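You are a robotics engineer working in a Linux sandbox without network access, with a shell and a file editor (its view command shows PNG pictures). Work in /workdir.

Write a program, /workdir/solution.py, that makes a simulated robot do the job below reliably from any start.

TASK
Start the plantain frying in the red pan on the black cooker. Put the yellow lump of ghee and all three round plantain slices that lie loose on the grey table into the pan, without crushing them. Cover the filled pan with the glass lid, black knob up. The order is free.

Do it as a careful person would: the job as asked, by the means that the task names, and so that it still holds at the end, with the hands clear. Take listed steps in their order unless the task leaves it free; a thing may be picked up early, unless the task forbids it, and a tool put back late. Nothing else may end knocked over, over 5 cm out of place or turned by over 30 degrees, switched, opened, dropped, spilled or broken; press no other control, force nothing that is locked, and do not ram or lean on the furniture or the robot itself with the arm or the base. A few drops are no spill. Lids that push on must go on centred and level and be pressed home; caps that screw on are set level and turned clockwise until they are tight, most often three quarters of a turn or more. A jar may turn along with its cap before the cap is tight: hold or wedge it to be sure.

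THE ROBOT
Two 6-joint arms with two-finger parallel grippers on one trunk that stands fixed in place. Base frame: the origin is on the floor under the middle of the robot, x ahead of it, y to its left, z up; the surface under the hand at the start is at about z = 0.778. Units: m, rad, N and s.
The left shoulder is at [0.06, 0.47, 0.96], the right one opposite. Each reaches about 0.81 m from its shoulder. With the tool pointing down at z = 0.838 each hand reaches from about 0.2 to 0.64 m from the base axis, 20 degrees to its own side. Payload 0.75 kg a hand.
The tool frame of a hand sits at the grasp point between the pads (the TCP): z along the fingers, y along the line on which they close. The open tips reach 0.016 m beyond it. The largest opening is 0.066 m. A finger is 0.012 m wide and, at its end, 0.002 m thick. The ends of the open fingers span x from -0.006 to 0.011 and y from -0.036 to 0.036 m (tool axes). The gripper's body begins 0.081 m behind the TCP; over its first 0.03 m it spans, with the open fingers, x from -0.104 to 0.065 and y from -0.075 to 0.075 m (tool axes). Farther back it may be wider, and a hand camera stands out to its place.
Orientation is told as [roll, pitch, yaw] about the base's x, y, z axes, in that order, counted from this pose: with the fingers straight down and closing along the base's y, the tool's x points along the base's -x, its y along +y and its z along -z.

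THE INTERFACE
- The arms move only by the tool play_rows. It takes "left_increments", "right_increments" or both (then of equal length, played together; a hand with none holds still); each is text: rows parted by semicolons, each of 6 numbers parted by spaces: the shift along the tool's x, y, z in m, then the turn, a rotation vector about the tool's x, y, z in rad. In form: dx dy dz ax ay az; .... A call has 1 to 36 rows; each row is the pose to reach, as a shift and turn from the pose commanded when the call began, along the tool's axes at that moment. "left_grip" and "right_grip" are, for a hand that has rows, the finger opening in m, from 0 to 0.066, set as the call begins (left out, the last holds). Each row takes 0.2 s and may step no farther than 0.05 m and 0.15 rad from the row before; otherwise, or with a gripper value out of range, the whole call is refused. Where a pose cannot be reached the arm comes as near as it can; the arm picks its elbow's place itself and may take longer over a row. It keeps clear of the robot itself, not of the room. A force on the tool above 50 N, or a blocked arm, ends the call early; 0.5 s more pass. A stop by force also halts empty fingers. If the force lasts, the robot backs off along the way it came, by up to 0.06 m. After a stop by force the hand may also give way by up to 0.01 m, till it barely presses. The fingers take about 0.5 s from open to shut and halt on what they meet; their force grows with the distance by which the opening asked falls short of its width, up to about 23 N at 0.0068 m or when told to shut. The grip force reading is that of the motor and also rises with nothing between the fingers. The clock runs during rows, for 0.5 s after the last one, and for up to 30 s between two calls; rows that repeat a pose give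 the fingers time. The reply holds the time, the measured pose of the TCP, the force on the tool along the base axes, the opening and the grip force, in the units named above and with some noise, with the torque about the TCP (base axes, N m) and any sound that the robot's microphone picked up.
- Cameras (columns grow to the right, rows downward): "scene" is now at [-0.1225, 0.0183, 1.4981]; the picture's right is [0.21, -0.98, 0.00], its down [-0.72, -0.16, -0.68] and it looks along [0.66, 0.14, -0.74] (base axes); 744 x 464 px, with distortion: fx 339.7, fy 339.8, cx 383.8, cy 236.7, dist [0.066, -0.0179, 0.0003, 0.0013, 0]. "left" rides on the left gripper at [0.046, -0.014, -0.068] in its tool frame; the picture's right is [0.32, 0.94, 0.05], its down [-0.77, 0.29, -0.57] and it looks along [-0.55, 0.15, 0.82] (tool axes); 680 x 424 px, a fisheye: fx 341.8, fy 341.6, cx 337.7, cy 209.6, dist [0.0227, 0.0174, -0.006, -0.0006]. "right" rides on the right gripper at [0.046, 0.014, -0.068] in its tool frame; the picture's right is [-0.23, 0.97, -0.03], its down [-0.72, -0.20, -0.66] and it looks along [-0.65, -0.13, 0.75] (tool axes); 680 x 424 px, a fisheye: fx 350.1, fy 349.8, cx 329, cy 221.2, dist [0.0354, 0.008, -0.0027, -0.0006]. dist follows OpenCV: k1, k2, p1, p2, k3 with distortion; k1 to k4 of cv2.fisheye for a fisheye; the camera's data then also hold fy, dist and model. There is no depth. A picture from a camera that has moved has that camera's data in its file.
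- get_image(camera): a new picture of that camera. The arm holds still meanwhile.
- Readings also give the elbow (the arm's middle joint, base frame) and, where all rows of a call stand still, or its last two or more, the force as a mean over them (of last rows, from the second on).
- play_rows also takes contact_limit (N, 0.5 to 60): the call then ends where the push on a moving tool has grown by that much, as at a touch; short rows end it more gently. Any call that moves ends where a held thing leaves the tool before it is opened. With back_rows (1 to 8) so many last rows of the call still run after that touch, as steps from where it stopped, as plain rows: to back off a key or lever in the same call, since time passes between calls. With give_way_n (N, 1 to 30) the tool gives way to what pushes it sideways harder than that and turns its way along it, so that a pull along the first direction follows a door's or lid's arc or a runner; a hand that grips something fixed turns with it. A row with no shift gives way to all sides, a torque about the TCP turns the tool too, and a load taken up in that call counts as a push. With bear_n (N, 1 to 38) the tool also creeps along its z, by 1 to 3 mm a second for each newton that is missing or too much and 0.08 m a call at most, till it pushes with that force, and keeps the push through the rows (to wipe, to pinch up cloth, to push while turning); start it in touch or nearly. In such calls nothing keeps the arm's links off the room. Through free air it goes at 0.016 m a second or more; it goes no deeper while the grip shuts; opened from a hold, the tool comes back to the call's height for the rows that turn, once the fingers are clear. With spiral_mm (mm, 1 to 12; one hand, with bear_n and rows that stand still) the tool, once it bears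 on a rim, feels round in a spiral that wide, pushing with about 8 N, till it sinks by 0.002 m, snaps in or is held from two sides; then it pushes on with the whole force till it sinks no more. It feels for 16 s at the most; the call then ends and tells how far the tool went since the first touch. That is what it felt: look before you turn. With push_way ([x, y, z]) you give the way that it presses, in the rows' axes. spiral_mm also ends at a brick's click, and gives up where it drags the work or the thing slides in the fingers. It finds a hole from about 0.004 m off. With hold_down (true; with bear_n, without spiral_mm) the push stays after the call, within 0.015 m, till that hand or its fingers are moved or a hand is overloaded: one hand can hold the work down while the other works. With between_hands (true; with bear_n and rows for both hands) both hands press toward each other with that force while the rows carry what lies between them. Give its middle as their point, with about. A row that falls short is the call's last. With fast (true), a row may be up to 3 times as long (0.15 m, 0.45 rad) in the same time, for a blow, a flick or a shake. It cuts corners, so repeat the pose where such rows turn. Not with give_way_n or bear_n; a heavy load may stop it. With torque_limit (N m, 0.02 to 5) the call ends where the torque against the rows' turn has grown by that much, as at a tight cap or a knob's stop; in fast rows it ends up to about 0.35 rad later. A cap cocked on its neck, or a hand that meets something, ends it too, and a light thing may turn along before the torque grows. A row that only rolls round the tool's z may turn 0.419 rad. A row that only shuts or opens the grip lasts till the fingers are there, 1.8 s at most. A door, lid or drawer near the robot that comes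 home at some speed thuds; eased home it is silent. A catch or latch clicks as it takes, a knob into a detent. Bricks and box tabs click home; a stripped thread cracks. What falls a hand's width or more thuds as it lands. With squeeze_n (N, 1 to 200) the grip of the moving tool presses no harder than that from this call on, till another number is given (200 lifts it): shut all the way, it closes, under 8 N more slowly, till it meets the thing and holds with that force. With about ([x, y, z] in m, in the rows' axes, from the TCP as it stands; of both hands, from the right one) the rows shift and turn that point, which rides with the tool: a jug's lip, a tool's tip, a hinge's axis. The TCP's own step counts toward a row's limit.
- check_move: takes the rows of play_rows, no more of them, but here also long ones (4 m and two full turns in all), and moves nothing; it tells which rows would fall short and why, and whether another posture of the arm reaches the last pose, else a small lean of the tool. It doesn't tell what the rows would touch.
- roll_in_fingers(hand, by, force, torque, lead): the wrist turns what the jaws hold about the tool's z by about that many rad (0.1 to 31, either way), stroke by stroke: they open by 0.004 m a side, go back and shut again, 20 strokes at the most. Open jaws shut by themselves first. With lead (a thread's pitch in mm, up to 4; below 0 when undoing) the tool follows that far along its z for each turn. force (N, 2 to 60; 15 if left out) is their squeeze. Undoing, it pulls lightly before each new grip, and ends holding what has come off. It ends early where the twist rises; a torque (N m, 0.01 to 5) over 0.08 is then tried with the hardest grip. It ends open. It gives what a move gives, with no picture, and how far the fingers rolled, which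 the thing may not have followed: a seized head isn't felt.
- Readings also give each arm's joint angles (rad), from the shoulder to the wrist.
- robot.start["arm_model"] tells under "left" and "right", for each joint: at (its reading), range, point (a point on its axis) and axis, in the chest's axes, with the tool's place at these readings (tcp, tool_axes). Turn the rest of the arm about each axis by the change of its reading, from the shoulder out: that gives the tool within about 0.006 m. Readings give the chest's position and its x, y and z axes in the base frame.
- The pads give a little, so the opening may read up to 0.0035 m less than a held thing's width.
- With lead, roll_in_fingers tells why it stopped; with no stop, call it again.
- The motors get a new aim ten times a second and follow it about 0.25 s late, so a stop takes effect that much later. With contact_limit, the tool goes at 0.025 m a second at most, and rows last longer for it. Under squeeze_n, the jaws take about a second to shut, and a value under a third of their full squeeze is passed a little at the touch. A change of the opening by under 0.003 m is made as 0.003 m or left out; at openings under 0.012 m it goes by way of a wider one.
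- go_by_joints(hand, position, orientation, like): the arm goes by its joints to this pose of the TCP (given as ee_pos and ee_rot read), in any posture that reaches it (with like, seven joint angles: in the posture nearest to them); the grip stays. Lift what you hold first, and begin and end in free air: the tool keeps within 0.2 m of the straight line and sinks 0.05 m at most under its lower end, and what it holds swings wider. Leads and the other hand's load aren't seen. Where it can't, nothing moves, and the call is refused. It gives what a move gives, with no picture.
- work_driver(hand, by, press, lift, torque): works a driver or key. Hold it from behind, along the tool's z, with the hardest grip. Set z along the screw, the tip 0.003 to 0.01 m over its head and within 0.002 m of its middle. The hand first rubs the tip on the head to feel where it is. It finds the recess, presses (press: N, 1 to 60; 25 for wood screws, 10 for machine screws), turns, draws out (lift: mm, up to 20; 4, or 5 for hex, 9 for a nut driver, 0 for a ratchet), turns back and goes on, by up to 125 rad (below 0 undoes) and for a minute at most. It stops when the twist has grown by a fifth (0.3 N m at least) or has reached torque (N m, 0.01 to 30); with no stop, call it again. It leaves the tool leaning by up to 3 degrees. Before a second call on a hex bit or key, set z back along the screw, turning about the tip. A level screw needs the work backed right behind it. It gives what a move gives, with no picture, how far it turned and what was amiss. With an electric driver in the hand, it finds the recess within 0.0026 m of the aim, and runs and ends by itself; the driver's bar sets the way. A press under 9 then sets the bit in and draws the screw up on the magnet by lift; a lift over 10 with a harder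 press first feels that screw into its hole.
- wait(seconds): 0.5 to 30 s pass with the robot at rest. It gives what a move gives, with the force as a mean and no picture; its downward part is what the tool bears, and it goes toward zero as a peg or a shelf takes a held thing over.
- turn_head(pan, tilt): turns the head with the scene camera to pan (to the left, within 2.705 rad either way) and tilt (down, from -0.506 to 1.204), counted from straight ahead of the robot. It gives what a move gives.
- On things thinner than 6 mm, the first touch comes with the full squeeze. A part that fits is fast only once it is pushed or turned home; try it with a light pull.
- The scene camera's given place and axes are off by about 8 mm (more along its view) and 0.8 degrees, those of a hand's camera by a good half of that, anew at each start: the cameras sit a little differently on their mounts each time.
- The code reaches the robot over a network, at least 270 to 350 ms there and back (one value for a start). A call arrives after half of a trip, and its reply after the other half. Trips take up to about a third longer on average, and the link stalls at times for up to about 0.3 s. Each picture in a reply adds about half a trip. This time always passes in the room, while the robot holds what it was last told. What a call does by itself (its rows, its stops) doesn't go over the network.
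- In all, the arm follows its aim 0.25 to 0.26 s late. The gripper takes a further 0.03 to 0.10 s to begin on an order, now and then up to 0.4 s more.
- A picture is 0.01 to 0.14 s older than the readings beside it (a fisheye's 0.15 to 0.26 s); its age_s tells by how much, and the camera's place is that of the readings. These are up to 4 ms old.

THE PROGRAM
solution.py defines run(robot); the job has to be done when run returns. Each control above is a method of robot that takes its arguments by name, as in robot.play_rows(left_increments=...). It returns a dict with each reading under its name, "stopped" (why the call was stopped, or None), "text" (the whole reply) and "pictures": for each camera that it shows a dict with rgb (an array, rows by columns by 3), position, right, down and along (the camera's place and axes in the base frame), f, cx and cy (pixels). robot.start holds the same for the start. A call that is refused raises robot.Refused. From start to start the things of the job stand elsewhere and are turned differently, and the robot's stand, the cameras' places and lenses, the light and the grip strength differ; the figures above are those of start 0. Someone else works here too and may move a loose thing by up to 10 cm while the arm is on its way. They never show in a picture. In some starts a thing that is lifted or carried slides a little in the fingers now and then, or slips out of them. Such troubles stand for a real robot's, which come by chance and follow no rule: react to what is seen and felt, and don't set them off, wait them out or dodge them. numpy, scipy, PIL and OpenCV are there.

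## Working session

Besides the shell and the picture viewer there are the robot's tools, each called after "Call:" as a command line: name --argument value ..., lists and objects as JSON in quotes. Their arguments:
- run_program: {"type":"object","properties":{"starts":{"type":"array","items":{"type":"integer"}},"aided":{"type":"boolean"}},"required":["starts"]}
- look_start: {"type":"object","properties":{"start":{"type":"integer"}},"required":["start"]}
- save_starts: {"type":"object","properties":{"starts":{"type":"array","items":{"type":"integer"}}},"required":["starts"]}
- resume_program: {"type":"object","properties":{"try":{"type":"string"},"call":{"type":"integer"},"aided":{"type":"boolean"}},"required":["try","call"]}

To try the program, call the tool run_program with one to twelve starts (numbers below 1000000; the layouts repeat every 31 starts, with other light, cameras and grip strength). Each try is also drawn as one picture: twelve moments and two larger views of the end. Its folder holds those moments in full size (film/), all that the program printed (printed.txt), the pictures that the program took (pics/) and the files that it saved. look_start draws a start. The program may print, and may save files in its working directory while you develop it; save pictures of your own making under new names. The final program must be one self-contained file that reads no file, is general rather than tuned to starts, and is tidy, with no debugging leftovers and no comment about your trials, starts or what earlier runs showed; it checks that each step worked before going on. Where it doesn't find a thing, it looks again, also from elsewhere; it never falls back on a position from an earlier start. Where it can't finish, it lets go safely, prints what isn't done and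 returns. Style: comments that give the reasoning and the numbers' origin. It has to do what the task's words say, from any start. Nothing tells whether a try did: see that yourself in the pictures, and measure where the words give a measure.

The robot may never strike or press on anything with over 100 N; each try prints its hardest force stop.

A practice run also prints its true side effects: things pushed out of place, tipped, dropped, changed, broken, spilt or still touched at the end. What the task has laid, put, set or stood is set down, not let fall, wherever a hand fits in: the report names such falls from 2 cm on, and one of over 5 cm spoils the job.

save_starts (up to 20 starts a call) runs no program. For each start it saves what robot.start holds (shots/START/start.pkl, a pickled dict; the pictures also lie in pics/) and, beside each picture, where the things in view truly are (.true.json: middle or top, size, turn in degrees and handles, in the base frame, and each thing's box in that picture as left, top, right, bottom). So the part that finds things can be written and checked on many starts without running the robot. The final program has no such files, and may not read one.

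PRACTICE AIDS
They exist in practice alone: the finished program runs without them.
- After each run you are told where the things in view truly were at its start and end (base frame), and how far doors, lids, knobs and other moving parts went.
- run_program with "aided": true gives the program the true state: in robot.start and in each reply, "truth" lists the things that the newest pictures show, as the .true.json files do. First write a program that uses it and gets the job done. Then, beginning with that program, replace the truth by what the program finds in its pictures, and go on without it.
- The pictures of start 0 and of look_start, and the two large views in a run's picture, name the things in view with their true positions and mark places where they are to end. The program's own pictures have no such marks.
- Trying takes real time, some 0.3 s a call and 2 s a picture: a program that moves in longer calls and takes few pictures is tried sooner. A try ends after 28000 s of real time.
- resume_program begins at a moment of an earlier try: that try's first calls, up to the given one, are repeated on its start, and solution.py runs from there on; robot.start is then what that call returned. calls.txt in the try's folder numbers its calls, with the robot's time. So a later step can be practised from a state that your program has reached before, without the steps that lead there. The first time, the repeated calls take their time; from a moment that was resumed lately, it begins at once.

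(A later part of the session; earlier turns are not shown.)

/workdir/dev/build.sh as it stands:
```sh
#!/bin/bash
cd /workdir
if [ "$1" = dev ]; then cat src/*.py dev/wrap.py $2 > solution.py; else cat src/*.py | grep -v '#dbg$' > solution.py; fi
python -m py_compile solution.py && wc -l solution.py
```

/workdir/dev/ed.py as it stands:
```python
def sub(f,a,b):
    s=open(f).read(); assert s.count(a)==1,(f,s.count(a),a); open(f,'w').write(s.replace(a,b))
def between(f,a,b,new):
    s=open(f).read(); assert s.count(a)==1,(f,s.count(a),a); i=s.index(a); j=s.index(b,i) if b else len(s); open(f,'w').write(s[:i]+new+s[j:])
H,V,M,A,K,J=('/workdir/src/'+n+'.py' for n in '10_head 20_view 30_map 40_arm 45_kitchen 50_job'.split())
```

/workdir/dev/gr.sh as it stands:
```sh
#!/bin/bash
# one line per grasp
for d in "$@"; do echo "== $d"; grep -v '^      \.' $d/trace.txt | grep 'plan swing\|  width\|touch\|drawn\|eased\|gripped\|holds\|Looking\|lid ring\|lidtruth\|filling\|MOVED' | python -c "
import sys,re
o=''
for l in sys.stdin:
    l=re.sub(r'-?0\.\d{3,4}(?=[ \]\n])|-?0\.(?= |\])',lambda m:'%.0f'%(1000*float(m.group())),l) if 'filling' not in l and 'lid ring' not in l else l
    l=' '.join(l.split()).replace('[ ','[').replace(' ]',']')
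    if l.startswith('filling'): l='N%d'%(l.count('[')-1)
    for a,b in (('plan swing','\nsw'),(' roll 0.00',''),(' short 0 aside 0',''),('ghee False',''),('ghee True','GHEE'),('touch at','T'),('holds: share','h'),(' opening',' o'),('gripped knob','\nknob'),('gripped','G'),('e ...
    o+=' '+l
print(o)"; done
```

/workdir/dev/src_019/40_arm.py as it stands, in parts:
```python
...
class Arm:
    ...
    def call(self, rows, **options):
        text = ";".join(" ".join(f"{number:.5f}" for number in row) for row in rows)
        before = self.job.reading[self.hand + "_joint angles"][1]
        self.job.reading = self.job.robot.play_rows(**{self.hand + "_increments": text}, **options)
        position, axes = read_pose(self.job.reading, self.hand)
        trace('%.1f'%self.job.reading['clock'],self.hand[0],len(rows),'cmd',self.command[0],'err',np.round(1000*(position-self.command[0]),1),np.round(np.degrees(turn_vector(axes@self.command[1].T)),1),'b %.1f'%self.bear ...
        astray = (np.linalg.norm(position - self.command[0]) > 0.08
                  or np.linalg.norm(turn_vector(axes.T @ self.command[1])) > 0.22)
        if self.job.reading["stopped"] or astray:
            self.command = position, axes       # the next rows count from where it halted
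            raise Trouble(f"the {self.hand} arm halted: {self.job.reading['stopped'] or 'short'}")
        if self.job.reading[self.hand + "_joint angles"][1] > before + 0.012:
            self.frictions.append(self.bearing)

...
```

Call:
run_program --starts '[76,107,78,90,65,18,22,24,25,19]' --aided true

```text
start 76: the program ran to its end; ended at 3 s after 1 calls; force stops 0; side effects: none; picture: runs/020_start76/film.png
truly, at the start (base frame, m): ghee lump middle [0.713, -0.159, 0.789]; red kadai pan middle [0.49, -0.024, 0.886], turned -107.0 degrees; plantain slice middle [0.72, -0.239, 0.785]; plantain slice middle [0.703, -0.311, 0.787]; plantain slice middle [0.773, -0.193, 0.786]; glass pan lid middle [0.488, 0.45, 0.811], turned -54.0 degrees; lock key middle [0.39, -0.182, 0.839], slid to -0.0 (shut 0.0, open 0.001); timer key middle [0.415, -0.18, 0.839], slid to -0.0 (shut 0.0, open 0.001); down key middle [0.437, -0.178, 0.839], slid to -0.0 (shut 0.0, open 0.001); induction cooker middle [0.477, -0.019, 0.81], turned 5.0 degrees
truly, at the end (base frame, m): ghee lump middle [0.713, -0.159, 0.789]; red kadai pan middle [0.49, -0.024, 0.886], turned -107.0 degrees; plantain slice middle [0.72, -0.239, 0.785]; plantain slice middle [0.703, -0.311, 0.787]; plantain slice middle [0.773, -0.193, 0.786]; glass pan lid middle [0.488, 0.45, 0.811], turned -54.0 degrees; lock key middle [0.39, -0.182, 0.839], slid to -0.0 (shut 0.0, open 0.001); timer key middle [0.415, -0.18, 0.839], slid to -0.0 (shut 0.0, open 0.001); down key middle [0.437, -0.178, 0.839], slid to -0.0 (shut 0.0, open 0.001); induction cooker middle [0.477, -0.019, 0.81], turned 5.0 degrees; socket switch middle [0.389, 0.792, 0.97], turned to 8.0 degrees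 (shut -8.0, open 8.0); induction cooker plug middle [0.463, 0.796, 0.97], turned 5.0 degrees; induction cooker cord middle [0.497, 0.44, 0.805]
truly, parts that move: lock key slides from 0 (shut) to 1 (open) mm: -0 at the start, -0 to -0 on the way, -0 at the end; timer key slides from 0 (shut) to 1 (open) mm: -0 at the start, -0 to -0 on the way, -0 at the end; down key slides from 0 (shut) to 1 (open) mm: -0 at the start, -0 to -0 on the way, -0 at the end; socket switch turns from -8 (shut) to 8 (open) degrees: 8 at the start, 8 to 8 on the way, 8 at the end
Crash Traceback (most recent call last):
  File "solution.py", line 1708, in run
    try: _run(_Robot(robot))
         ~~~~^^^^^^^^^^^^^^^
  File "solution.py", line 1668, in run
    Job(robot).do()
    ~~~~~~~~~~~~~^^
  File "solution.py", line 1651, in do
    self.survey_cooker()
    ~~~~~~~~~~~~~~~~~~^^
  File "solution.py", line 1156, in survey_cooker
    self.park(arm)
    ~~~~~~~~~^^^^^
  File "solution.py", line 1099, in park
    arm.move(arm.shoulder * [1, 0.94, 1] + [0.25, 0, 0.24], attitude(0.0, 0.1))
    ~~~~~~~~^^^^^^^^^^^^^^^^^^^^^^^^^^^^^^^^^^^^^^^^^^^^^^^^^^^^^^^^^^^^^^^^^^^
  File "solution.py", line 738, in move
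    return self.play(position - shift, twist.T @ true_axes, pace)
           ~~~~~~~~~^^^^^^^^^^^^^^^^^^^^^^^^^^^^^^^^^^^^^^^^^^^^^
  File "solution.py", line 717, in play
    self.call(ease[:, None] * whole)
    ~~~~~~~~~^^^^^^^^^^^^^^^^^^^^^^^
  File "solution.py", line 698, in call
    reason = self.job.reading["stopped"] or astray * "it fell short"
                                            ~~~~~~~^~~~~~~~~~~~~~~~~
TypeError: can't multiply sequence by non-int of type 'numpy.bool'

start 107: the program ran to its end; ended at 3 s after 1 calls; force stops 0; side effects: none; picture: runs/020_start107/film.png
truly, at the start (base frame, m): ghee lump middle [0.713, -0.16, 0.789]; red kadai pan middle [0.49, -0.025, 0.886], turned -107.0 degrees; plantain slice middle [0.72, -0.239, 0.785]; plantain slice middle [0.703, -0.312, 0.787]; plantain slice middle [0.773, -0.193, 0.786]; glass pan lid middle [0.488, 0.45, 0.811], turned -54.0 degrees; lock key middle [0.39, -0.183, 0.839], slid to -0.0 (shut 0.0, open 0.001); timer key middle [0.414, -0.18, 0.839], slid to -0.0 (shut 0.0, open 0.001); down key middle [0.437, -0.179, 0.839], slid to -0.0 (shut 0.0, open 0.001); induction cooker middle [0.477, -0.019, 0.81], turned 5.0 degrees
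truly, at the end (base frame, m): ghee lump middle [0.713, -0.16, 0.789]; red kadai pan middle [0.49, -0.025, 0.886], turned -107.0 degrees; plantain slice middle [0.72, -0.239, 0.785]; plantain slice middle [0.703, -0.312, 0.787]; plantain slice middle [0.773, -0.193, 0.786]; glass pan lid middle [0.488, 0.45, 0.811], turned -54.0 degrees; lock key middle [0.39, -0.183, 0.839], slid to -0.0 (shut 0.0, open 0.001); timer key middle [0.414, -0.18, 0.839], slid to -0.0 (shut 0.0, open 0.001); down key middle [0.437, -0.179, 0.839], slid to -0.0 (shut 0.0, open 0.001); induction cooker middle [0.477, -0.019, 0.81], turned 5.0 degrees; socket switch middle [0.389, 0.792, 0.97], turned to 8.0 degrees (shut -8.0, open 8.0); induction cooker plug middle [0.463, 0.796, 0.97], turned 5.0 degrees; induction cooker cord middle [0.497, 0.439, 0.805]
truly, parts that move: lock key slides from 0 (shut) to 1 (open) mm: -0 at the start, -0 to -0 on the way, -0 at the end; timer key slides from 0 (shut) to 1 (open) mm: -0 at the start, -0 to -0 on the way, -0 at the end; down key slides from 0 (shut) to 1 (open) mm: -0 at the start, -0 to -0 on the way, -0 at the end; socket switch turns from -8 (shut) to 8 (open) degrees: 8 at the start, 8 to 8 on the way, 8 at the end
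Crash Traceback (most recent call last):
  File "solution.py", line 1708, in run
    try: _run(_Robot(robot))
         ~~~~^^^^^^^^^^^^^^^
  File "solution.py", line 1668, in run
    Job(robot).do()
    ~~~~~~~~~~~~~^^
  File "solution.py", line 1651, in do
    self.survey_cooker()
    ~~~~~~~~~~~~~~~~~~^^
  File "solution.py", line 1156, in survey_cooker
    self.park(arm)
    ~~~~~~~~~^^^^^
  File "solution.py", line 1099, in park
    arm.move(arm.shoulder * [1, 0.94, 1] + [0.25, 0, 0.24], attitude(0.0, 0.1))
    ~~~~~~~~^^^^^^^^^^^^^^^^^^^^^^^^^^^^^^^^^^^^^^^^^^^^^^^^^^^^^^^^^^^^^^^^^^^
  File "solution.py", line 738, in move
    return self.play(position - shift, twist.T @ true_axes, pace)
           ~~~~~~~~~^^^^^^^^^^^^^^^^^^^^^^^^^^^^^^^^^^^^^^^^^^^^^
  File "solution.py", line 717, in play
    self.call(ease[:, None] * whole)
    ~~~~~~~~~^^^^^^^^^^^^^^^^^^^^^^^
  File "solution.py", line 698, in call
    reason = self.job.reading["stopped"] or astray * "it fell short"
                                            ~~~~~~~^~~~~~~~~~~~~~~~~
TypeError: can't multiply sequence by non-int of type 'numpy.bool'

start 78: the program ran to its end; ended at 3 s after 1 calls; force stops 0; side effects: none; picture: runs/020_start78/film.png
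truly, at the start (base frame, m): ghee lump middle [0.656, -0.071, 0.782]; red kadai pan middle [0.427, 0.022, 0.879], turned -144.0 degrees; plantain slice middle [0.665, -0.15, 0.778]; plantain slice middle [0.65, -0.223, 0.78]; plantain slice middle [0.717, -0.103, 0.778]; glass pan lid middle [0.435, 0.533, 0.804], turned 174.0 degrees; lock key middle [0.334, -0.099, 0.832], slid to -0.0 (shut 0.0, open 0.001); timer key middle [0.358, -0.097, 0.832], slid to -0.0 (shut 0.0, open 0.001); down key middle [0.381, -0.094, 0.832], slid to -0.0 (shut 0.0, open 0.001); induction cooker middle [0.419, 0.066, 0.803], turned 6.0 degrees
truly, at the end (base frame, m): ghee lump middle [0.656, -0.071, 0.782]; red kadai pan middle [0.427, 0.022, 0.879], turned -144.0 degrees; plantain slice middle [0.665, -0.15, 0.778]; plantain slice middle [0.65, -0.223, 0.78]; plantain slice middle [0.717, -0.103, 0.778]; glass pan lid middle [0.435, 0.533, 0.804], turned 174.0 degrees; lock key middle [0.334, -0.099, 0.832], slid to -0.0 (shut 0.0, open 0.001); timer key middle [0.358, -0.097, 0.832], slid to -0.0 (shut 0.0, open 0.001); down key middle [0.381, -0.094, 0.832], slid to -0.0 (shut 0.0, open 0.001); induction cooker middle [0.419, 0.066, 0.803], turned 6.0 degrees; induction cooker cord middle [0.438, 0.521, 0.801]
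truly, parts that move: lock key slides from 0 (shut) to 1 (open) mm: -0 at the start, -0 to -0 on the way, -0 at the end; timer key slides from 0 (shut) to 1 (open) mm: -0 at the start, -0 to -0 on the way, -0 at the end; down key slides from 0 (shut) to 1 (open) mm: -0 at the start, -0 to -0 on the way, -0 at the end
Crash Traceback (most recent call last):
  File "solution.py", line 1708, in run
    try: _run(_Robot(robot))
         ~~~~^^^^^^^^^^^^^^^
  File "solution.py", line 1668, in run
    Job(robot).do()
    ~~~~~~~~~~~~~^^
  File "solution.py", line 1651, in do
    self.survey_cooker()
    ~~~~~~~~~~~~~~~~~~^^
  File "solution.py", line 1156, in survey_cooker
    self.park(arm)
    ~~~~~~~~~^^^^^
  File "solution.py", line 1099, in park
    arm.move(arm.shoulder * [1, 0.94, 1] + [0.25, 0, 0.24], attitude(0.0, 0.1))
    ~~~~~~~~^^^^^^^^^^^^^^^^^^^^^^^^^^^^^^^^^^^^^^^^^^^^^^^^^^^^^^^^^^^^^^^^^^^
  File "solution.py", line 738, in move
    return self.play(position - shift, twist.T @ true_axes, pace)
           ~~~~~~~~~^^^^^^^^^^^^^^^^^^^^^^^^^^^^^^^^^^^^^^^^^^^^^
  File "solution.py", line 717, in play
    self.call(ease[:, None] * whole)
    ~~~~~~~~~^^^^^^^^^^^^^^^^^^^^^^^
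  File "solution.py", line 698, in call
    reason = self.job.reading["stopped"] or astray * "it fell short"
                                            ~~~~~~~^~~~~~~~~~~~~~~~~
TypeError: can't multiply sequence by non-int of type 'numpy.bool'

start 90: the program ran to its end; ended at 3 s after 1 calls; force stops 0; side effects: none; picture: runs/020_start90/film.png
truly, at the start (base frame, m): ghee lump middle [0.677, -0.171, 0.794]; red kadai pan middle [0.468, 0.015, 0.891], turned 115.0 degrees; plantain slice middle [0.684, -0.251, 0.791]; plantain slice middle [0.668, -0.323, 0.792]; plantain slice middle [0.737, -0.205, 0.791]; glass pan lid middle [0.368, 0.433, 0.816], turned 68.0 degrees; lock key middle [0.354, -0.194, 0.845], slid to -0.0 (shut 0.0, open 0.001); timer key middle [0.379, -0.192, 0.845], slid to -0.0 (shut 0.0, open 0.001); down key middle [0.402, -0.19, 0.845], slid to -0.0 (shut 0.0, open 0.001); induction cooker middle [0.442, -0.031, 0.816], turned 5.0 degrees
truly, at the end (base frame, m): ghee lump middle [0.677, -0.171, 0.794]; red kadai pan middle [0.468, 0.015, 0.891], turned 115.0 degrees; plantain slice middle [0.684, -0.251, 0.791]; plantain slice middle [0.668, -0.323, 0.792]; plantain slice middle [0.737, -0.205, 0.791]; glass pan lid middle [0.368, 0.433, 0.816], turned 68.0 degrees; lock key middle [0.354, -0.194, 0.845], slid to -0.0 (shut 0.0, open 0.001); timer key middle [0.379, -0.192, 0.845], slid to -0.0 (shut 0.0, open 0.001); down key middle [0.402, -0.19, 0.845], slid to -0.0 (shut 0.0, open 0.001); induction cooker middle [0.442, -0.031, 0.816], turned 5.0 degrees; induction cooker cord middle [0.4, 0.426, 0.81]; socket switch middle [0.354, 0.78, 0.976], turned to 8.0 degrees (shut -8.0, open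 8.0); induction cooker plug middle [0.427, 0.785, 0.976], turned 5.0 degrees
truly, parts that move: lock key slides from 0 (shut) to 1 (open) mm: -0 at the start, -0 to -0 on the way, -0 at the end; timer key slides from 0 (shut) to 1 (open) mm: -0 at the start, -0 to -0 on the way, -0 at the end; down key slides from 0 (shut) to 1 (open) mm: -0 at the start, -0 to -0 on the way, -0 at the end; socket switch turns from -8 (shut) to 8 (open) degrees: 8 at the start, 8 to 8 on the way, 8 at the end
Crash Traceback (most recent call last):
  File "solution.py", line 1708, in run
    try: _run(_Robot(robot))
         ~~~~^^^^^^^^^^^^^^^
  File "solution.py", line 1668, in run
    Job(robot).do()
    ~~~~~~~~~~~~~^^
  File "solution.py", line 1651, in do
    self.survey_cooker()
    ~~~~~~~~~~~~~~~~~~^^
  File "solution.py", line 1156, in survey_cooker
    self.park(arm)
    ~~~~~~~~~^^^^^
  File "solution.py", line 1099, in park
    arm.move(arm.shoulder * [1, 0.94, 1] + [0.25, 0, 0.24], attitude(0.0, 0.1))
    ~~~~~~~~^^^^^^^^^^^^^^^^^^^^^^^^^^^^^^^^^^^^^^^^^^^^^^^^^^^^^^^^^^^^^^^^^^^
  File "solution.py", line 738, in move
    return self.play(position - shift, twist.T @ true_axes, pace)
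           ~~~~~~~~~^^^^^^^^^^^^^^^^^^^^^^^^^^^^^^^^^^^^^^^^^^^^^
  File "solution.py", line 717, in play
    self.call(ease[:, None] * whole)
    ~~~~~~~~~^^^^^^^^^^^^^^^^^^^^^^^
  File "solution.py", line 698, in call
    reason = self.job.reading["stopped"] or astray * "it fell short"
                                            ~~~~~~~^~~~~~~~~~~~~~~~~
TypeError: can't multiply sequence by non-int of type 'numpy.bool'

start 65: the program ran to its end; ended at 3 s after 1 calls; force stops 0; side effects: none; picture: runs/020_start65/film.png
truly, at the start (base frame, m): ghee lump middle [0.671, -0.109, 0.784]; red kadai pan middle [0.456, 0.024, 0.881], turned -179.0 degrees; plantain slice middle [0.662, -0.189, 0.78]; plantain slice middle [0.632, -0.257, 0.782]; plantain slice middle [0.723, -0.154, 0.781]; glass pan lid middle [0.51, 0.547, 0.806], turned 55.0 degrees; lock key middle [0.35, -0.069, 0.835], slid to -0.0 (shut 0.0, open 0.001); timer key middle [0.374, -0.072, 0.835], slid to -0.0 (shut 0.0, open 0.001); down key middle [0.397, -0.075, 0.835], slid to -0.0 (shut 0.0, open 0.001); induction cooker middle [0.467, 0.074, 0.805], turned -6.0 degrees
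truly, at the end (base frame, m): ghee lump middle [0.671, -0.109, 0.784]; red kadai pan middle [0.456, 0.024, 0.881], turned -179.0 degrees; plantain slice middle [0.662, -0.189, 0.78]; plantain slice middle [0.632, -0.257, 0.782]; plantain slice middle [0.723, -0.154, 0.781]; glass pan lid middle [0.51, 0.547, 0.806], turned 55.0 degrees; lock key middle [0.35, -0.069, 0.835], slid to -0.0 (shut 0.0, open 0.001); timer key middle [0.374, -0.072, 0.835], slid to -0.0 (shut 0.0, open 0.001); down key middle [0.397, -0.075, 0.835], slid to -0.0 (shut 0.0, open 0.001); induction cooker middle [0.467, 0.074, 0.805], turned -6.0 degrees
truly, parts that move: lock key slides from 0 (shut) to 1 (open) mm: -0 at the start, -0 to -0 on the way, -0 at the end; timer key slides from 0 (shut) to 1 (open) mm: -0 at the start, -0 to -0 on the way, -0 at the end; down key slides from 0 (shut) to 1 (open) mm: -0 at the start, -0 to -0 on the way, -0 at the end
Crash Traceback (most recent call last):
  File "solution.py", line 1708, in run
    try: _run(_Robot(robot))
         ~~~~^^^^^^^^^^^^^^^
  File "solution.py", line 1668, in run
    Job(robot).do()
    ~~~~~~~~~~~~~^^
  File "solution.py", line 1651, in do
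    self.survey_cooker()
    ~~~~~~~~~~~~~~~~~~^^
  File "solution.py", line 1156, in survey_cooker
    self.park(arm)
    ~~~~~~~~~^^^^^
  File "solution.py", line 1099, in park
    arm.move(arm.shoulder * [1, 0.94, 1] + [0.25, 0, 0.24], attitude(0.0, 0.1))
    ~~~~~~~~^^^^^^^^^^^^^^^^^^^^^^^^^^^^^^^^^^^^^^^^^^^^^^^^^^^^^^^^^^^^^^^^^^^
  File "solution.py", line 738, in move
    return self.play(position - shift, twist.T @ true_axes, pace)
           ~~~~~~~~~^^^^^^^^^^^^^^^^^^^^^^^^^^^^^^^^^^^^^^^^^^^^^
  File "solution.py", line 717, in play
    self.call(ease[:, None] * whole)
    ~~~~~~~~~^^^^^^^^^^^^^^^^^^^^^^^
  File "solution.py", line 698, in call
    reason = self.job.reading["stopped"] or astray * "it fell short"
                                            ~~~~~~~^~~~~~~~~~~~~~~~~
TypeError: can't multiply sequence by non-int of type 'numpy.bool'

start 18: the program ran to its end; ended at 3 s after 1 calls; force stops 0; side effects: none; picture: runs/020_start18/film.png
truly, at the start (base frame, m): ghee lump middle [0.682, -0.206, 0.79]; red kadai pan middle [0.507, -0.007, 0.887], turned 74.0 degrees; plantain slice middle [0.679, -0.286, 0.786]; plantain slice middle [0.653, -0.356, 0.788]; plantain slice middle [0.737, -0.247, 0.787]; glass pan lid middle [0.518, 0.372, 0.812], turned 174.0 degrees; lock key middle [0.359, -0.187, 0.84], slid to -0.0 (shut 0.0, open 0.001); timer key middle [0.384, -0.188, 0.84], slid to -0.0 (shut 0.0, open 0.001); down key middle [0.407, -0.189, 0.84], slid to -0.0 (shut 0.0, open 0.001); induction cooker middle [0.467, -0.036, 0.811], turned -3.0 degrees
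truly, at the end (base frame, m): ghee lump middle [0.682, -0.206, 0.79]; red kadai pan middle [0.507, -0.007, 0.887], turned 74.0 degrees; plantain slice middle [0.679, -0.286, 0.786]; plantain slice middle [0.653, -0.356, 0.788]; plantain slice middle [0.737, -0.247, 0.787]; glass pan lid middle [0.518, 0.372, 0.812], turned 174.0 degrees; lock key middle [0.359, -0.187, 0.84], slid to -0.0 (shut 0.0, open 0.001); timer key middle [0.384, -0.188, 0.84], slid to -0.0 (shut 0.0, open 0.001); down key middle [0.407, -0.189, 0.84], slid to -0.0 (shut 0.0, open 0.001); induction cooker middle [0.467, -0.036, 0.811], turned -3.0 degrees; socket switch middle [0.485, 0.779, 0.971], turned to 8.0 degrees (shut -8.0, open 8.0)
truly, parts that move: lock key slides from 0 (shut) to 1 (open) mm: -0 at the start, -0 to -0 on the way, -0 at the end; timer key slides from 0 (shut) to 1 (open) mm: -0 at the start, -0 to -0 on the way, -0 at the end; down key slides from 0 (shut) to 1 (open) mm: -0 at the start, -0 to -0 on the way, -0 at the end; socket switch turns from -8 (shut) to 8 (open) degrees: 8 at the start, 8 to 8 on the way, 8 at the end
Crash Traceback (most recent call last):
  File "solution.py", line 1708, in run
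    try: _run(_Robot(robot))
         ~~~~^^^^^^^^^^^^^^^
  File "solution.py", line 1668, in run
    Job(robot).do()
    ~~~~~~~~~~~~~^^
  File "solution.py", line 1651, in do
    self.survey_cooker()
    ~~~~~~~~~~~~~~~~~~^^
  File "solution.py", line 1156, in survey_cooker
    self.park(arm)
    ~~~~~~~~~^^^^^
  File "solution.py", line 1099, in park
    arm.move(arm.shoulder * [1, 0.94, 1] + [0.25, 0, 0.24], attitude(0.0, 0.1))
    ~~~~~~~~^^^^^^^^^^^^^^^^^^^^^^^^^^^^^^^^^^^^^^^^^^^^^^^^^^^^^^^^^^^^^^^^^^^
  File "solution.py", line 738, in move
    return self.play(position - shift, twist.T @ true_axes, pace)
           ~~~~~~~~~^^^^^^^^^^^^^^^^^^^^^^^^^^^^^^^^^^^^^^^^^^^^^
  File "solution.py", line 717, in play
    self.call(ease[:, None] * whole)
    ~~~~~~~~~^^^^^^^^^^^^^^^^^^^^^^^
  File "solution.py", line 698, in call
    reason = self.job.reading["stopped"] or astray * "it fell short"
                                            ~~~~~~~^~~~~~~~~~~~~~~~~
TypeError: can't multiply sequence by non-int of type 'numpy.bool'

start 22: the program ran to its end; ended at 3 s after 1 calls; force stops 0; side effects: none; picture: runs/020_start22/film.png
truly, at the start (base frame, m): ghee lump middle [0.674, -0.278, 0.787]; red kadai pan middle [0.484, -0.02, 0.884], turned 164.0 degrees; plantain slice middle [0.668, -0.357, 0.784]; plantain slice middle [0.639, -0.426, 0.785]; plantain slice middle [0.728, -0.321, 0.784]; glass pan lid middle [0.568, 0.392, 0.809], turned -158.0 degrees; lock key middle [0.352, -0.245, 0.838], slid to -0.0 (shut 0.0, open 0.001); timer key middle [0.377, -0.247, 0.838], slid to -0.0 (shut 0.0, open 0.001); down key middle [0.4, -0.249, 0.838], slid to -0.0 (shut 0.0, open 0.001); induction cooker middle [0.467, -0.099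, 0.808], turned -5.0 degrees; up key middle [0.513, -0.259, 0.838], slid to -0.0 (shut 0.0, open 0.001); menu key middle [0.537, -0.262, 0.838], slid to -0.0 (shut 0.0, open 0.001); power key middle [0.563, -0.264, 0.838], slid to -0.0 (shut 0.0, open 0.001)
truly, at the end (base frame, m): ghee lump middle [0.674, -0.278, 0.787]; red kadai pan middle [0.484, -0.02, 0.884], turned 164.0 degrees; plantain slice middle [0.668, -0.357, 0.784]; plantain slice middle [0.639, -0.426, 0.785]; plantain slice middle [0.728, -0.321, 0.784]; glass pan lid middle [0.568, 0.392, 0.809], turned -158.0 degrees; lock key middle [0.352, -0.245, 0.838], slid to -0.0 (shut 0.0, open 0.001); timer key middle [0.377, -0.247, 0.838], slid to -0.0 (shut 0.0, open 0.001); down key middle [0.4, -0.249, 0.838], slid to -0.0 (shut 0.0, open 0.001); induction cooker middle [0.467, -0.099, 0.808], turned -5.0 degrees; up key middle [0.513, -0.259, 0.838], slid to -0.0 (shut 0.0, open 0.001); socket switch middle [0.519, 0.715, 0.968], turned to 8.0 degrees (shut -8.0, open 8.0); menu key middle [0.537, -0.262, 0.838], slid to -0.0 (shut 0.0, open 0.001); power key middle [0.563, -0.264, 0.838], slid to -0.0 (shut 0.0, open 0.001); induction cooker plug middle [0.592, 0.707, 0.968], turned -5.0 degrees
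truly, parts that move: lock key slides from 0 (shut) to 1 (open) mm: -0 at the start, -0 to -0 on the way, -0 at the end; timer key slides from 0 (shut) to 1 (open) mm: -0 at the start, -0 to -0 on the way, -0 at the end; down key slides from 0 (shut) to 1 (open) mm: -0 at the start, -0 to -0 on the way, -0 at the end; up key slides from 0 (shut) to 1 (open) mm: -0 at the start, -0 to -0 on the way, -0 at the end; menu key slides from 0 (shut) to 1 (open) mm: -0 at the start, -0 to -0 on the way, -0 at the end; power key slides from 0 (shut) to 1 (open) mm: -0 at the start, -0 to -0 on the way, -0 at the end; socket switch turns from -8 (shut) to 8 (open) degrees: 8 at the start, 8 to 8 on the way, 8 at the end
Crash Traceback (most recent call last):
  File "solution.py", line 1708, in run
    try: _run(_Robot(robot))
         ~~~~^^^^^^^^^^^^^^^
  File "solution.py", line 1668, in run
    Job(robot).do()
    ~~~~~~~~~~~~~^^
  File "solution.py", line 1651, in do
    self.survey_cooker()
    ~~~~~~~~~~~~~~~~~~^^
  File "solution.py", line 1156, in survey_cooker
    self.park(arm)
    ~~~~~~~~~^^^^^
  File "solution.py", line 1099, in park
    arm.move(arm.shoulder * [1, 0.94, 1] + [0.25, 0, 0.24], attitude(0.0, 0.1))
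    ~~~~~~~~^^^^^^^^^^^^^^^^^^^^^^^^^^^^^^^^^^^^^^^^^^^^^^^^^^^^^^^^^^^^^^^^^^^
  File "solution.py", line 738, in move
    return self.play(position - shift, twist.T @ true_axes, pace)
           ~~~~~~~~~^^^^^^^^^^^^^^^^^^^^^^^^^^^^^^^^^^^^^^^^^^^^^
  File "solution.py", line 717, in play
    self.call(ease[:, None] * whole)
    ~~~~~~~~~^^^^^^^^^^^^^^^^^^^^^^^
  File "solution.py", line 698, in call
    reason = self.job.reading["stopped"] or astray * "it fell short"
                                            ~~~~~~~^~~~~~~~~~~~~~~~~
TypeError: can't multiply sequence by non-int of type 'numpy.bool'

start 24: the program ran to its end; ended at 4 s after 1 calls; force stops 0; side effects: none; picture: runs/020_start24/film.png
truly, at the start (base frame, m): ghee lump middle [0.623, -0.225, 0.797]; red kadai pan middle [0.419, -0.109, 0.894], turned 80.0 degrees; plantain slice middle [0.62, -0.305, 0.793]; plantain slice middle [0.595, -0.375, 0.795]; plantain slice middle [0.678, -0.265, 0.793]; glass pan lid middle [0.431, 0.336, 0.818], turned 127.0 degrees; lock key middle [0.299, -0.209, 0.847], slid to -0.0 (shut 0.0, open 0.001); timer key middle [0.324, -0.21, 0.847], slid to -0.0 (shut 0.0, open 0.001); down key middle [0.347, -0.211, 0.847], slid to -0.0 (shut 0.0, open 0.001); induction cooker middle [0.406, -0.057, 0.818], turned -2.0 degrees
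truly, at the end (base frame, m): ghee lump middle [0.623, -0.225, 0.797]; red kadai pan middle [0.419, -0.109, 0.894], turned 80.0 degrees; plantain slice middle [0.62, -0.305, 0.793]; plantain slice middle [0.595, -0.375, 0.795]; plantain slice middle [0.678, -0.265, 0.793]; glass pan lid middle [0.431, 0.336, 0.818], turned 127.0 degrees; lock key middle [0.299, -0.209, 0.847], slid to -0.0 (shut 0.0, open 0.001); timer key middle [0.324, -0.21, 0.847], slid to -0.0 (shut 0.0, open 0.001); down key middle [0.347, -0.211, 0.847], slid to -0.0 (shut 0.0, open 0.001); induction cooker middle [0.406, -0.057, 0.818], turned -2.0 degrees; induction cooker cord middle [0.319, 0.416, 0.816]; socket switch middle [0.416, 0.759, 0.978], turned to 8.0 degrees (shut -8.0, open 8.0); induction cooker plug middle [0.49, 0.754, 0.978], turned -2.0 degrees
truly, parts that move: lock key slides from 0 (shut) to 1 (open) mm: -0 at the start, -0 to -0 on the way, -0 at the end; timer key slides from 0 (shut) to 1 (open) mm: -0 at the start, -0 to -0 on the way, -0 at the end; down key slides from 0 (shut) to 1 (open) mm: -0 at the start, -0 to -0 on the way, -0 at the end; socket switch turns from -8 (shut) to 8 (open) degrees: 8 at the start, 8 to 8 on the way, 8 at the end
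Crash Traceback (most recent call last):
  File "solution.py", line 1708, in run
    try: _run(_Robot(robot))
         ~~~~^^^^^^^^^^^^^^^
  File "solution.py", line 1668, in run
    Job(robot).do()
    ~~~~~~~~~~~~~^^
  File "solution.py", line 1651, in do
    self.survey_cooker()
    ~~~~~~~~~~~~~~~~~~^^
  File "solution.py", line 1156, in survey_cooker
    self.park(arm)
    ~~~~~~~~~^^^^^
  File "solution.py", line 1099, in park
    arm.move(arm.shoulder * [1, 0.94, 1] + [0.25, 0, 0.24], attitude(0.0, 0.1))
    ~~~~~~~~^^^^^^^^^^^^^^^^^^^^^^^^^^^^^^^^^^^^^^^^^^^^^^^^^^^^^^^^^^^^^^^^^^^
  File "solution.py", line 738, in move
    return self.play(position - shift, twist.T @ true_axes, pace)
           ~~~~~~~~~^^^^^^^^^^^^^^^^^^^^^^^^^^^^^^^^^^^^^^^^^^^^^
  File "solution.py", line 717, in play
    self.call(ease[:, None] * whole)
    ~~~~~~~~~^^^^^^^^^^^^^^^^^^^^^^^
  File "solution.py", line 698, in call
    reason = self.job.reading["stopped"] or astray * "it fell short"
                                            ~~~~~~~^~~~~~~~~~~~~~~~~
TypeError: can't multiply sequence by non-int of type 'numpy.bool'

start 25: the program ran to its end; ended at 3 s after 1 calls; force stops 0; side effects: none; picture: runs/020_start25/film.png
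truly, at the start (base frame, m): ghee lump middle [0.636, -0.214, 0.796]; red kadai pan middle [0.465, -0.023, 0.893], turned 87.0 degrees; plantain slice middle [0.629, -0.294, 0.792]; plantain slice middle [0.6, -0.362, 0.794]; plantain slice middle [0.689, -0.258, 0.793]; glass pan lid middle [0.52, 0.452, 0.818], turned -5.0 degrees; lock key middle [0.315, -0.178, 0.847], slid to -0.0 (shut 0.0, open 0.001); timer key middle [0.339, -0.181, 0.847], slid to -0.0 (shut 0.0, open 0.001); down key middle [0.362, -0.183, 0.847], slid to -0.0 (shut 0.0, open 0.001); up key middle [0.476, -0.195, 0.847], slid to -0.0 (shut 0.0, open 0.001); induction cooker middle [0.431, -0.033, 0.817], turned -6.0 degrees
truly, at the end (base frame, m): ghee lump middle [0.636, -0.214, 0.796]; red kadai pan middle [0.465, -0.023, 0.893], turned 87.0 degrees; plantain slice middle [0.629, -0.294, 0.792]; plantain slice middle [0.6, -0.362, 0.794]; plantain slice middle [0.689, -0.258, 0.793]; glass pan lid middle [0.52, 0.452, 0.818], turned -5.0 degrees; lock key middle [0.315, -0.178, 0.847], slid to -0.0 (shut 0.0, open 0.001); timer key middle [0.339, -0.181, 0.847], slid to -0.0 (shut 0.0, open 0.001); down key middle [0.362, -0.183, 0.847], slid to -0.0 (shut 0.0, open 0.001); up key middle [0.476, -0.195, 0.847], slid to -0.0 (shut 0.0, open 0.001); induction cooker middle [0.431, -0.033, 0.817], turned -6.0 degrees; socket switch middle [0.491, 0.78, 0.977], turned to 8.0 degrees (shut -8.0, open 8.0)
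truly, parts that move: lock key slides from 0 (shut) to 1 (open) mm: -0 at the start, -0 to -0 on the way, -0 at the end; timer key slides from 0 (shut) to 1 (open) mm: -0 at the start, -0 to -0 on the way, -0 at the end; down key slides from 0 (shut) to 1 (open) mm: -0 at the start, -0 to -0 on the way, -0 at the end; up key slides from 0 (shut) to 1 (open) mm: -0 at the start, -0 to -0 on the way, -0 at the end; socket switch turns from -8 (shut) to 8 (open) degrees: 8 at the start, 8 to 8 on the way, 8 at the end
Crash Traceback (most recent call last):
  File "solution.py", line 1708, in run
    try: _run(_Robot(robot))
         ~~~~^^^^^^^^^^^^^^^
  File "solution.py", line 1668, in run
    Job(robot).do()
    ~~~~~~~~~~~~~^^
  File "solution.py", line 1651, in do
    self.survey_cooker()
    ~~~~~~~~~~~~~~~~~~^^
  File "solution.py", line 1156, in survey_cooker
    self.park(arm)
    ~~~~~~~~~^^^^^
  File "solution.py", line 1099, in park
    arm.move(arm.shoulder * [1, 0.94, 1] + [0.25, 0, 0.24], attitude(0.0, 0.1))
    ~~~~~~~~^^^^^^^^^^^^^^^^^^^^^^^^^^^^^^^^^^^^^^^^^^^^^^^^^^^^^^^^^^^^^^^^^^^
  File "solution.py", line 738, in move
    return self.play(position - shift, twist.T @ true_axes, pace)
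           ~~~~~~~~~^^^^^^^^^^^^^^^^^^^^^^^^^^^^^^^^^^^^^^^^^^^^^
  File "solution.py", line 717, in play
    self.call(ease[:, None] * whole)
    ~~~~~~~~~^^^^^^^^^^^^^^^^^^^^^^^
  File "solution.py", line 698, in call
    reason = self.job.reading["stopped"] or astray * "it fell short"
                                            ~~~~~~~^~~~~~~~~~~~~~~~~
TypeError: can't multiply sequence by non-int of type 'numpy.bool'

start 19: the program ran to its end; ended at 3 s after 1 calls; force stops 0; side effects: none; picture: runs/020_start19/film.png
truly, at the start (base frame, m): ghee lump middle [0.801, -0.107, 0.787]; red kadai pan middle [0.57, 0.015, 0.884], turned -120.0 degrees; plantain slice middle [0.808, -0.186, 0.783]; plantain slice middle [0.792, -0.259, 0.785]; plantain slice middle [0.861, -0.14, 0.783]; glass pan lid middle [0.484, 0.447, 0.809], turned -80.0 degrees; lock key middle [0.478, -0.131, 0.837], slid to -0.0 (shut 0.0, open 0.001); timer key middle [0.503, -0.128, 0.837], slid to -0.0 (shut 0.0, open 0.001); down key middle [0.526, -0.127, 0.837], slid to -0.0 (shut 0.0, open 0.001); induction cooker middle [0.566, 0.033, 0.808], turned 5.0 degrees
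truly, at the end (base frame, m): ghee lump middle [0.801, -0.107, 0.787]; red kadai pan middle [0.57, 0.015, 0.884], turned -120.0 degrees; plantain slice middle [0.808, -0.186, 0.783]; plantain slice middle [0.792, -0.259, 0.785]; plantain slice middle [0.861, -0.14, 0.783]; glass pan lid middle [0.484, 0.447, 0.809], turned -80.0 degrees; lock key middle [0.478, -0.131, 0.837], slid to -0.0 (shut 0.0, open 0.001); timer key middle [0.503, -0.128, 0.837], slid to -0.0 (shut 0.0, open 0.001); down key middle [0.526, -0.127, 0.837], slid to -0.0 (shut 0.0, open 0.001)
truly, parts that move: lock key slides from 0 (shut) to 1 (open) mm: -0 at the start, -0 to -0 on the way, -0 at the end; timer key slides from 0 (shut) to 1 (open) mm: -0 at the start, -0 to -0 on the way, -0 at the end; down key slides from 0 (shut) to 1 (open) mm: -0 at the start, -0 to -0 on the way, -0 at the end
Crash Traceback (most recent call last):
  File "solution.py", line 1708, in run
    try: _run(_Robot(robot))
         ~~~~^^^^^^^^^^^^^^^
  File "solution.py", line 1668, in run
    Job(robot).do()
    ~~~~~~~~~~~~~^^
  File "solution.py", line 1651, in do
    self.survey_cooker()
    ~~~~~~~~~~~~~~~~~~^^
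  File "solution.py", line 1156, in survey_cooker
    self.park(arm)
    ~~~~~~~~~^^^^^
  File "solution.py", line 1099, in park
    arm.move(arm.shoulder * [1, 0.94, 1] + [0.25, 0, 0.24], attitude(0.0, 0.1))
    ~~~~~~~~^^^^^^^^^^^^^^^^^^^^^^^^^^^^^^^^^^^^^^^^^^^^^^^^^^^^^^^^^^^^^^^^^^^
  File "solution.py", line 738, in move
    return self.play(position - shift, twist.T @ true_axes, pace)
           ~~~~~~~~~^^^^^^^^^^^^^^^^^^^^^^^^^^^^^^^^^^^^^^^^^^^^^
  File "solution.py", line 717, in play
    self.call(ease[:, None] * whole)
    ~~~~~~~~~^^^^^^^^^^^^^^^^^^^^^^^
  File "solution.py", line 698, in call
    reason = self.job.reading["stopped"] or astray * "it fell short"
                                            ~~~~~~~^~~~~~~~~~~~~~~~~
TypeError: can't multiply sequence by non-int of type 'numpy.bool'
```

```bash
cd /workdir/dev && python - <<'E'
from ed import *
sub(A,'''        reason = self.job.reading["stopped"] or astray * "it fell short"
        if reason:
            self.command = position, axes       # the next rows count from where it halted
''','''        if self.job.reading["stopped"] or astray:
            self.command = position, axes       # the next rows count from where it halted
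            reason = self.job.reading["stopped"] or "it fell short"
''')
E
cd ..; dev/build.sh dev
```

```text
1710 solution.py
```

Call:
run_program --starts '[76]' --aided true

```text
start 76: the program ran to its end; ended at 518 s after 342 calls; force stops 5, the hardest at 50 N; side effects: none; picture: runs/021_start76/film.png
truly, at the start (base frame, m): ghee lump middle [0.713, -0.159, 0.789]; red kadai pan middle [0.49, -0.024, 0.886], turned -107.0 degrees; plantain slice middle [0.72, -0.239, 0.785]; plantain slice middle [0.703, -0.311, 0.787]; plantain slice middle [0.773, -0.193, 0.786]; glass pan lid middle [0.488, 0.45, 0.811], turned -54.0 degrees; lock key middle [0.39, -0.182, 0.839], slid to -0.0 (shut 0.0, open 0.001); timer key middle [0.415, -0.18, 0.839], slid to -0.0 (shut 0.0, open 0.001); down key middle [0.437, -0.178, 0.839], slid to -0.0 (shut 0.0, open 0.001); induction cooker middle [0.477, -0.019, 0.81], turned 5.0 degrees
truly, at the end (base frame, m): red kadai pan middle [0.466, -0.035, 0.886], turned -107.0 degrees; glass pan lid middle [0.465, -0.034, 0.933], turned -158.0 degrees; socket switch middle [0.389, 0.792, 0.97], turned to 8.0 degrees (shut -8.0, open 8.0); induction cooker cord middle [0.494, 0.441, 0.804]; induction cooker plug middle [0.463, 0.796, 0.97], turned 5.0 degrees
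truly, parts that move: lock key slides from 0 (shut) to 1 (open) mm: -0 at the start, -0 to -0 on the way, -0 at the end; timer key slides from 0 (shut) to 1 (open) mm: -0 at the start, -0 to -0 on the way, -0 at the end; down key slides from 0 (shut) to 1 (open) mm: -0 at the start, -0 to -0 on the way, -0 at the end; socket switch turns from -8 (shut) to 8 (open) degrees: 8 at the start, 8 to 8 on the way, 8 at the end; up key slides from 0 (shut) to 1 (open) mm: -0 at the start, -0 to -0 on the way, -0 at the end; menu key slides from 0 (shut) to 1 (open) mm: -0 at the start, -0 to -0 on the way, -0 at the end; power key slides from 0 (shut) to 1 (open) mm: -0 at the start, -0 to -0 on the way, -0 at the end; kitchen scale tare button slides from 0 (shut) to 2 (open) mm: -0 at the start, -0 to -0 on the way, -0 at the end
Looking again: the right arm halted: stopped in row 6 (right hand): the held thing left the tool; the commanded pose is now the measured one.
Looking again: the left arm halted: stopped in row 6 (left hand): the force on the tool passed its limit at 50 N (the readings are from after the stop); the commanded pose is now the measured one.
Looking again: the left arm halted: stopped in row 6 (left hand): the force on the tool passed its limit at 50 N (the readings are from after the stop); the commanded pose is now the measured one.
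Looking again: the left arm halted: stopped in row 6 (left hand): the force on the tool passed its limit at 50 N (the readings are from after the stop); the commanded pose is now the measured one.
Looking again: the left arm halted: stopped in row 6 (left hand): the arm was blocked; the commanded pose is now the measured one.
Looking again: the left arm halted: stopped in row 6 (left hand): the force on the tool passed its limit at 50 N (the readings are from after the stop); the commanded pose is now the measured one.
Looking again: the left arm halted: stopped in row 6 (left hand): the force on the tool passed its limit at 50 N (the readings are from after the stop); the commanded pose is now the measured one.
Not done: the pan is not covered.
```

```bash
cd /workdir && dev/gr.sh runs/021_start76 | cut -c1-420 | head -12; n=$(grep -n 'passed its limit' runs/021_start76/trace.txt | head -1 | cut -d: -f1); sed -n "$((n-22)),$((n+8))p" runs/021_start76/trace.txt | grep -v 'lid ring' | cut -c1-190
```

```text
== runs/021_start76
 N0 
sw 0.00 lean 0.70 w 40 w 40  T [0 1 -1] b 5.0 E [-0 2 1] b -0.4 h 1.00 o 66 G [-0 1 1] o 34 b -0.2 h 1.00 o 34 h 1.00 o 34 N1 
sw 0.23 lean 0.83 w 40 w 41  T [0 1 1] b 4.7 E [1 1 1] b -1.5 h 0.92 o 66 G [1 -2 0] o 35 b 0.2 h 1.00 o 35 h 0.98 o 35 N2 
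sw -0.09 lean 0.95 short 2 aside -33 w 37 w 36  drawn from [3 -1 -1] b 6.0 drawn [-6 -4 1] b -3.6 drawn [-13 -10 1] b -2.9 drawn [-20 -17 0] b -3.4 drawn [-26 -25 1] b -2.5 N2 
sw 0.36 lean 0.85 short 0 aside -4 w 38 w 37  T [-1 1 0] b 4.7 E [-0 2 1] b -1.0 h 0.86 o 66 G [-0 1 0] o 33 b -0.5 Looking again: the right arm halted: stopped in row 6 (right hand): the held thing left the tool; the commanded pose is now the measured one. h 0.86 o 31 h 0.84 o 31 N3 
sw 0.50 lean 0.98 short 8 aside -33 w 45 w 46 GHEE drawn from [0 -0 -0] b 3.9 drawn [22 -50 1] b 3.1 N3 
sw 0.45 lean 0.85 short 2 aside 0 w 50 w 53 GHEE T [2 2 -1] b 6.6 E [2 3 3] b 1.3 h 1.00 o 66 G [3 2 3] o 37 b 1.5 h 0.88 o 37 h 1.00 o 37 N6 
knob [-0 0 -2] 40 b 2.0 R [0.0003 -0.0003 0.] = [-3 -1 71] tilt 3 foot 79 lid touch [1 -1 -4] b 3.6 R [-0.003 -0.0008 0.] = [-2 -1 49] tilt 1 foot 61 R [-0.0056 -0.0006 0.] = [-2 -1 49] tilt 1 foot 61 Looking again: the left arm halted: stopped in row 6 (left hand): the force on the tool passed its limit at 50 N (the readings are from after the stop); the commanded pose is now the measured one. R [-0.0047 0.0001 0.] 
knob [1 3 -7] 39 b 2.2 R [-0.0046 -0.002 0.] = [-2 -1 49] tilt 1 foot 61 R [-0.0073 -0.0018 0.] = [-2 -1 49] tilt 1 foot 61 Looking again: the left arm halted: stopped in row 6 (left hand): the force on the tool passed its limit at 50 N (the readings are from after the stop); the commanded pose is now the measured one. R [-0.0073 -0.0007 0.] = [-3 0 0.05] tilt 1 foot 61 
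knob [2 2 -3] 41 b 3.5 R [-0.0073 -0.002 0.] = [-3 0 0.05] tilt 1 foot 61 R [-0.01 -0.0018 0.] = [-3 0 0.05] tilt 1 foot 61 Looking again: the left arm halted: stopped in row 6 (left hand): the force on the tool passed its limit at 50 N (the readings are from after the stop); the commanded pose is now the measured one. R [-0.0088 -0.0018 0.] = [-3 0 0.05] tilt 1 foot 61 
knob [-1 2 -8] 40 b 0.8 R [-0.0121 -0.0045 0.] = [-1 1 47] tilt 0 foot 62 R [-0.0148 -0.0042 0.] = [-1 1 47] tilt 0 foot 62 Looking again: the left arm halted: stopped in row 6 (left hand): the arm was blocked; the commanded pose is now the measured one. R [-0.0159 -0.0038 0.] = [-2 1 47] tilt 0 foot 62 
      . 362.6 l 30 cmd [ 0.4903 -0.0201  1.0585] err [  0.7   2.4 -28.5] [2.2 2.4 0.5] b -1.7 w 0.0403 24.0 q [0.845, 0.689, 0.0, 0.754, 0.009, 1.075, 0.038] None
      . 364.0 l 3 cmd [ 0.4903 -0.0198  1.0114] err [  0.2   0.9 -30.7] [2.4 2.4 0.4] b -2.5 w 0.0403 24.2 q [0.846, 0.684, 0.0, 0.925, 0.01, 0.913, 0.035] None
  [pic 56 call 242 scene]
  lidtruth [-0.003 -0.001  0.071] tilt 3 foot 0.079
      . 365.6 l 1 cmd [ 0.4903 -0.0197  1.0006] err [ -0.1   1.  -22.5] [1.6 1.7 0.4] b -1.1 w 0.0403 24.6 q [0.846, 0.684, 0.0, 0.934, 0.01, 0.908, 0.037] None
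      . 366.6 l 1 cmd [ 0.4906 -0.0198  0.9914] err [ -1.5   2.1 -20.8] [1.5 1.7 0.3] b -1.0 w 0.0403 24.2 q [0.846, 0.688, 0.0, 0.946, 0.01, 0.902, 0.037] None
      . 367.5 l 1 cmd [ 0.492  -0.0209  0.9866] err [ -1.9   2.2 -21.8] [1.6 1.8 0.3] b -0.2 w 0.0403 23.6 q [0.846, 0.698, 0.0, 0.946, 0.01, 0.894, 0.037] None
      . 368.5 l 1 cmd [ 0.492  -0.0209  0.9836] err [ -1.7   2.4 -22.2] [1.6 1.7 0.3] b -0.9 w 0.0403 24.3 q [0.846, 0.703, 0.0, 0.946, 0.01, 0.895, 0.037] None
      . 369.5 l 1 cmd [ 0.4921 -0.021   0.9807] err [ -1.8   2.5 -21.6] [1.7 1.7 0.3] b -1.0 w 0.0403 23.8 q [0.846, 0.707, 0.0, 0.946, 0.009, 0.895, 0.037] None
      . 370.5 l 1 cmd [ 0.4921 -0.021   0.9777] err [ -2.    2.8 -18.7] [1.7 1.5 0.1] b 1.0 w 0.0403 24.0 q [0.846, 0.709, 0.0, 0.944, 0.007, 0.899, 0.031] None
      . 371.5 l 1 cmd [ 0.4922 -0.0211  0.9747] err [ -2.1   2.8 -15.8] [ 1.5  1.3 -0. ] b 1.7 w 0.0403 24.0 q [0.846, 0.709, 0.0, 0.944, 0.009, 0.899, 0.031] None
      . 372.5 l 1 cmd [ 0.4922 -0.0211  0.9718] err [ -1.8   2.  -13.3] [1.1 1.  0.1] b 1.6 w 0.0403 24.1 q [0.846, 0.71, 0.0, 0.944, 0.01, 0.894, 0.03] None
      . 373.5 l 1 cmd [ 0.4922 -0.0212  0.9688] err [ -1.7   2.2 -10.3] [ 0.9  0.8 -0. ] b 2.6 w 0.0403 24.0 q [0.846, 0.71, 0.0, 0.942, 0.012, 0.894, 0.028] None
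      . 374.5 l 1 cmd [ 0.4923 -0.0212  0.9658] err [-1.   1.8 -7.5] [ 0.5  0.6 -0.1] b 3.6 w 0.0403 23.6 q [0.845, 0.71, 0.0, 0.944, 0.014, 0.89, 0.026] None
  lid touch [ 0.0008 -0.0007 -0.0045] b 3.6
  [pic 57 call 253 scene]
  lidtruth [-0.002 -0.001  0.049] tilt 1 foot 0.061
  lidtruth [-0.002 -0.001  0.049] tilt 1 foot 0.061
      . 376.2 l 1 cmd [ 0.4904 -0.0215  0.9659] err [ 0.9  2.1 -7.5] [0.4 0.5 0. ] b 2.6 w 0.0402 24.4 q [0.845, 0.712, 0.0, 0.939, 0.014, 0.895, 0.026] None
      . 378.5 l 6 cmd [ 0.4867 -0.0173  1.0456] err [  3.7  -1.2 -86.9] [ 5.8  5.4 -0. ] b -0.7 w 0.0402 23.9 q [0.845, 0.712, 0.0, 0.939, 0.017, 0.902, 0.023] stopped in row 6 (left hand): 
Looking again: the left arm halted: stopped in row 6 (left hand): the force on the tool passed its limit at 50 N (the readings are from after the stop); the commanded pose is now the measure
      . 380.1 l 1 cmd [ 0.4904 -0.0185  0.9587] err [-0.3 -0.3  0. ] [-0.1  0.1  0. ] b 0.1 w 0.0659 0.1 q [0.845, 0.712, 0.0, 0.939, 0.019, 0.902, 0.023] None
      . 382.1 l 6 cmd [ 0.4864 -0.014   1.0484] err [  0.8  -1.2 -18.9] [ 1.3  1.2 -0. ] b -4.5 w 0.0659 0.1 q [0.845, 0.599, 0.0, 0.946, 0.019, 0.899, 0.023] None
      . 386.5 l 18 cmd [0.3063 0.4438 1.2128] err [-0.6  1.7 -5.2] [-1.4  0.7 -0. ] b -1.8 w 0.0659 0.0 q [0.082, -0.284, 0.0, 1.361, 0.024, 2.014, 0.131] None
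  [pic 58 call 260 scene]
  lidtruth [-0.003  0.     0.049] tilt 1 foot 0.061
  easiest cost 0.93 room 0.0604 0.3833
```

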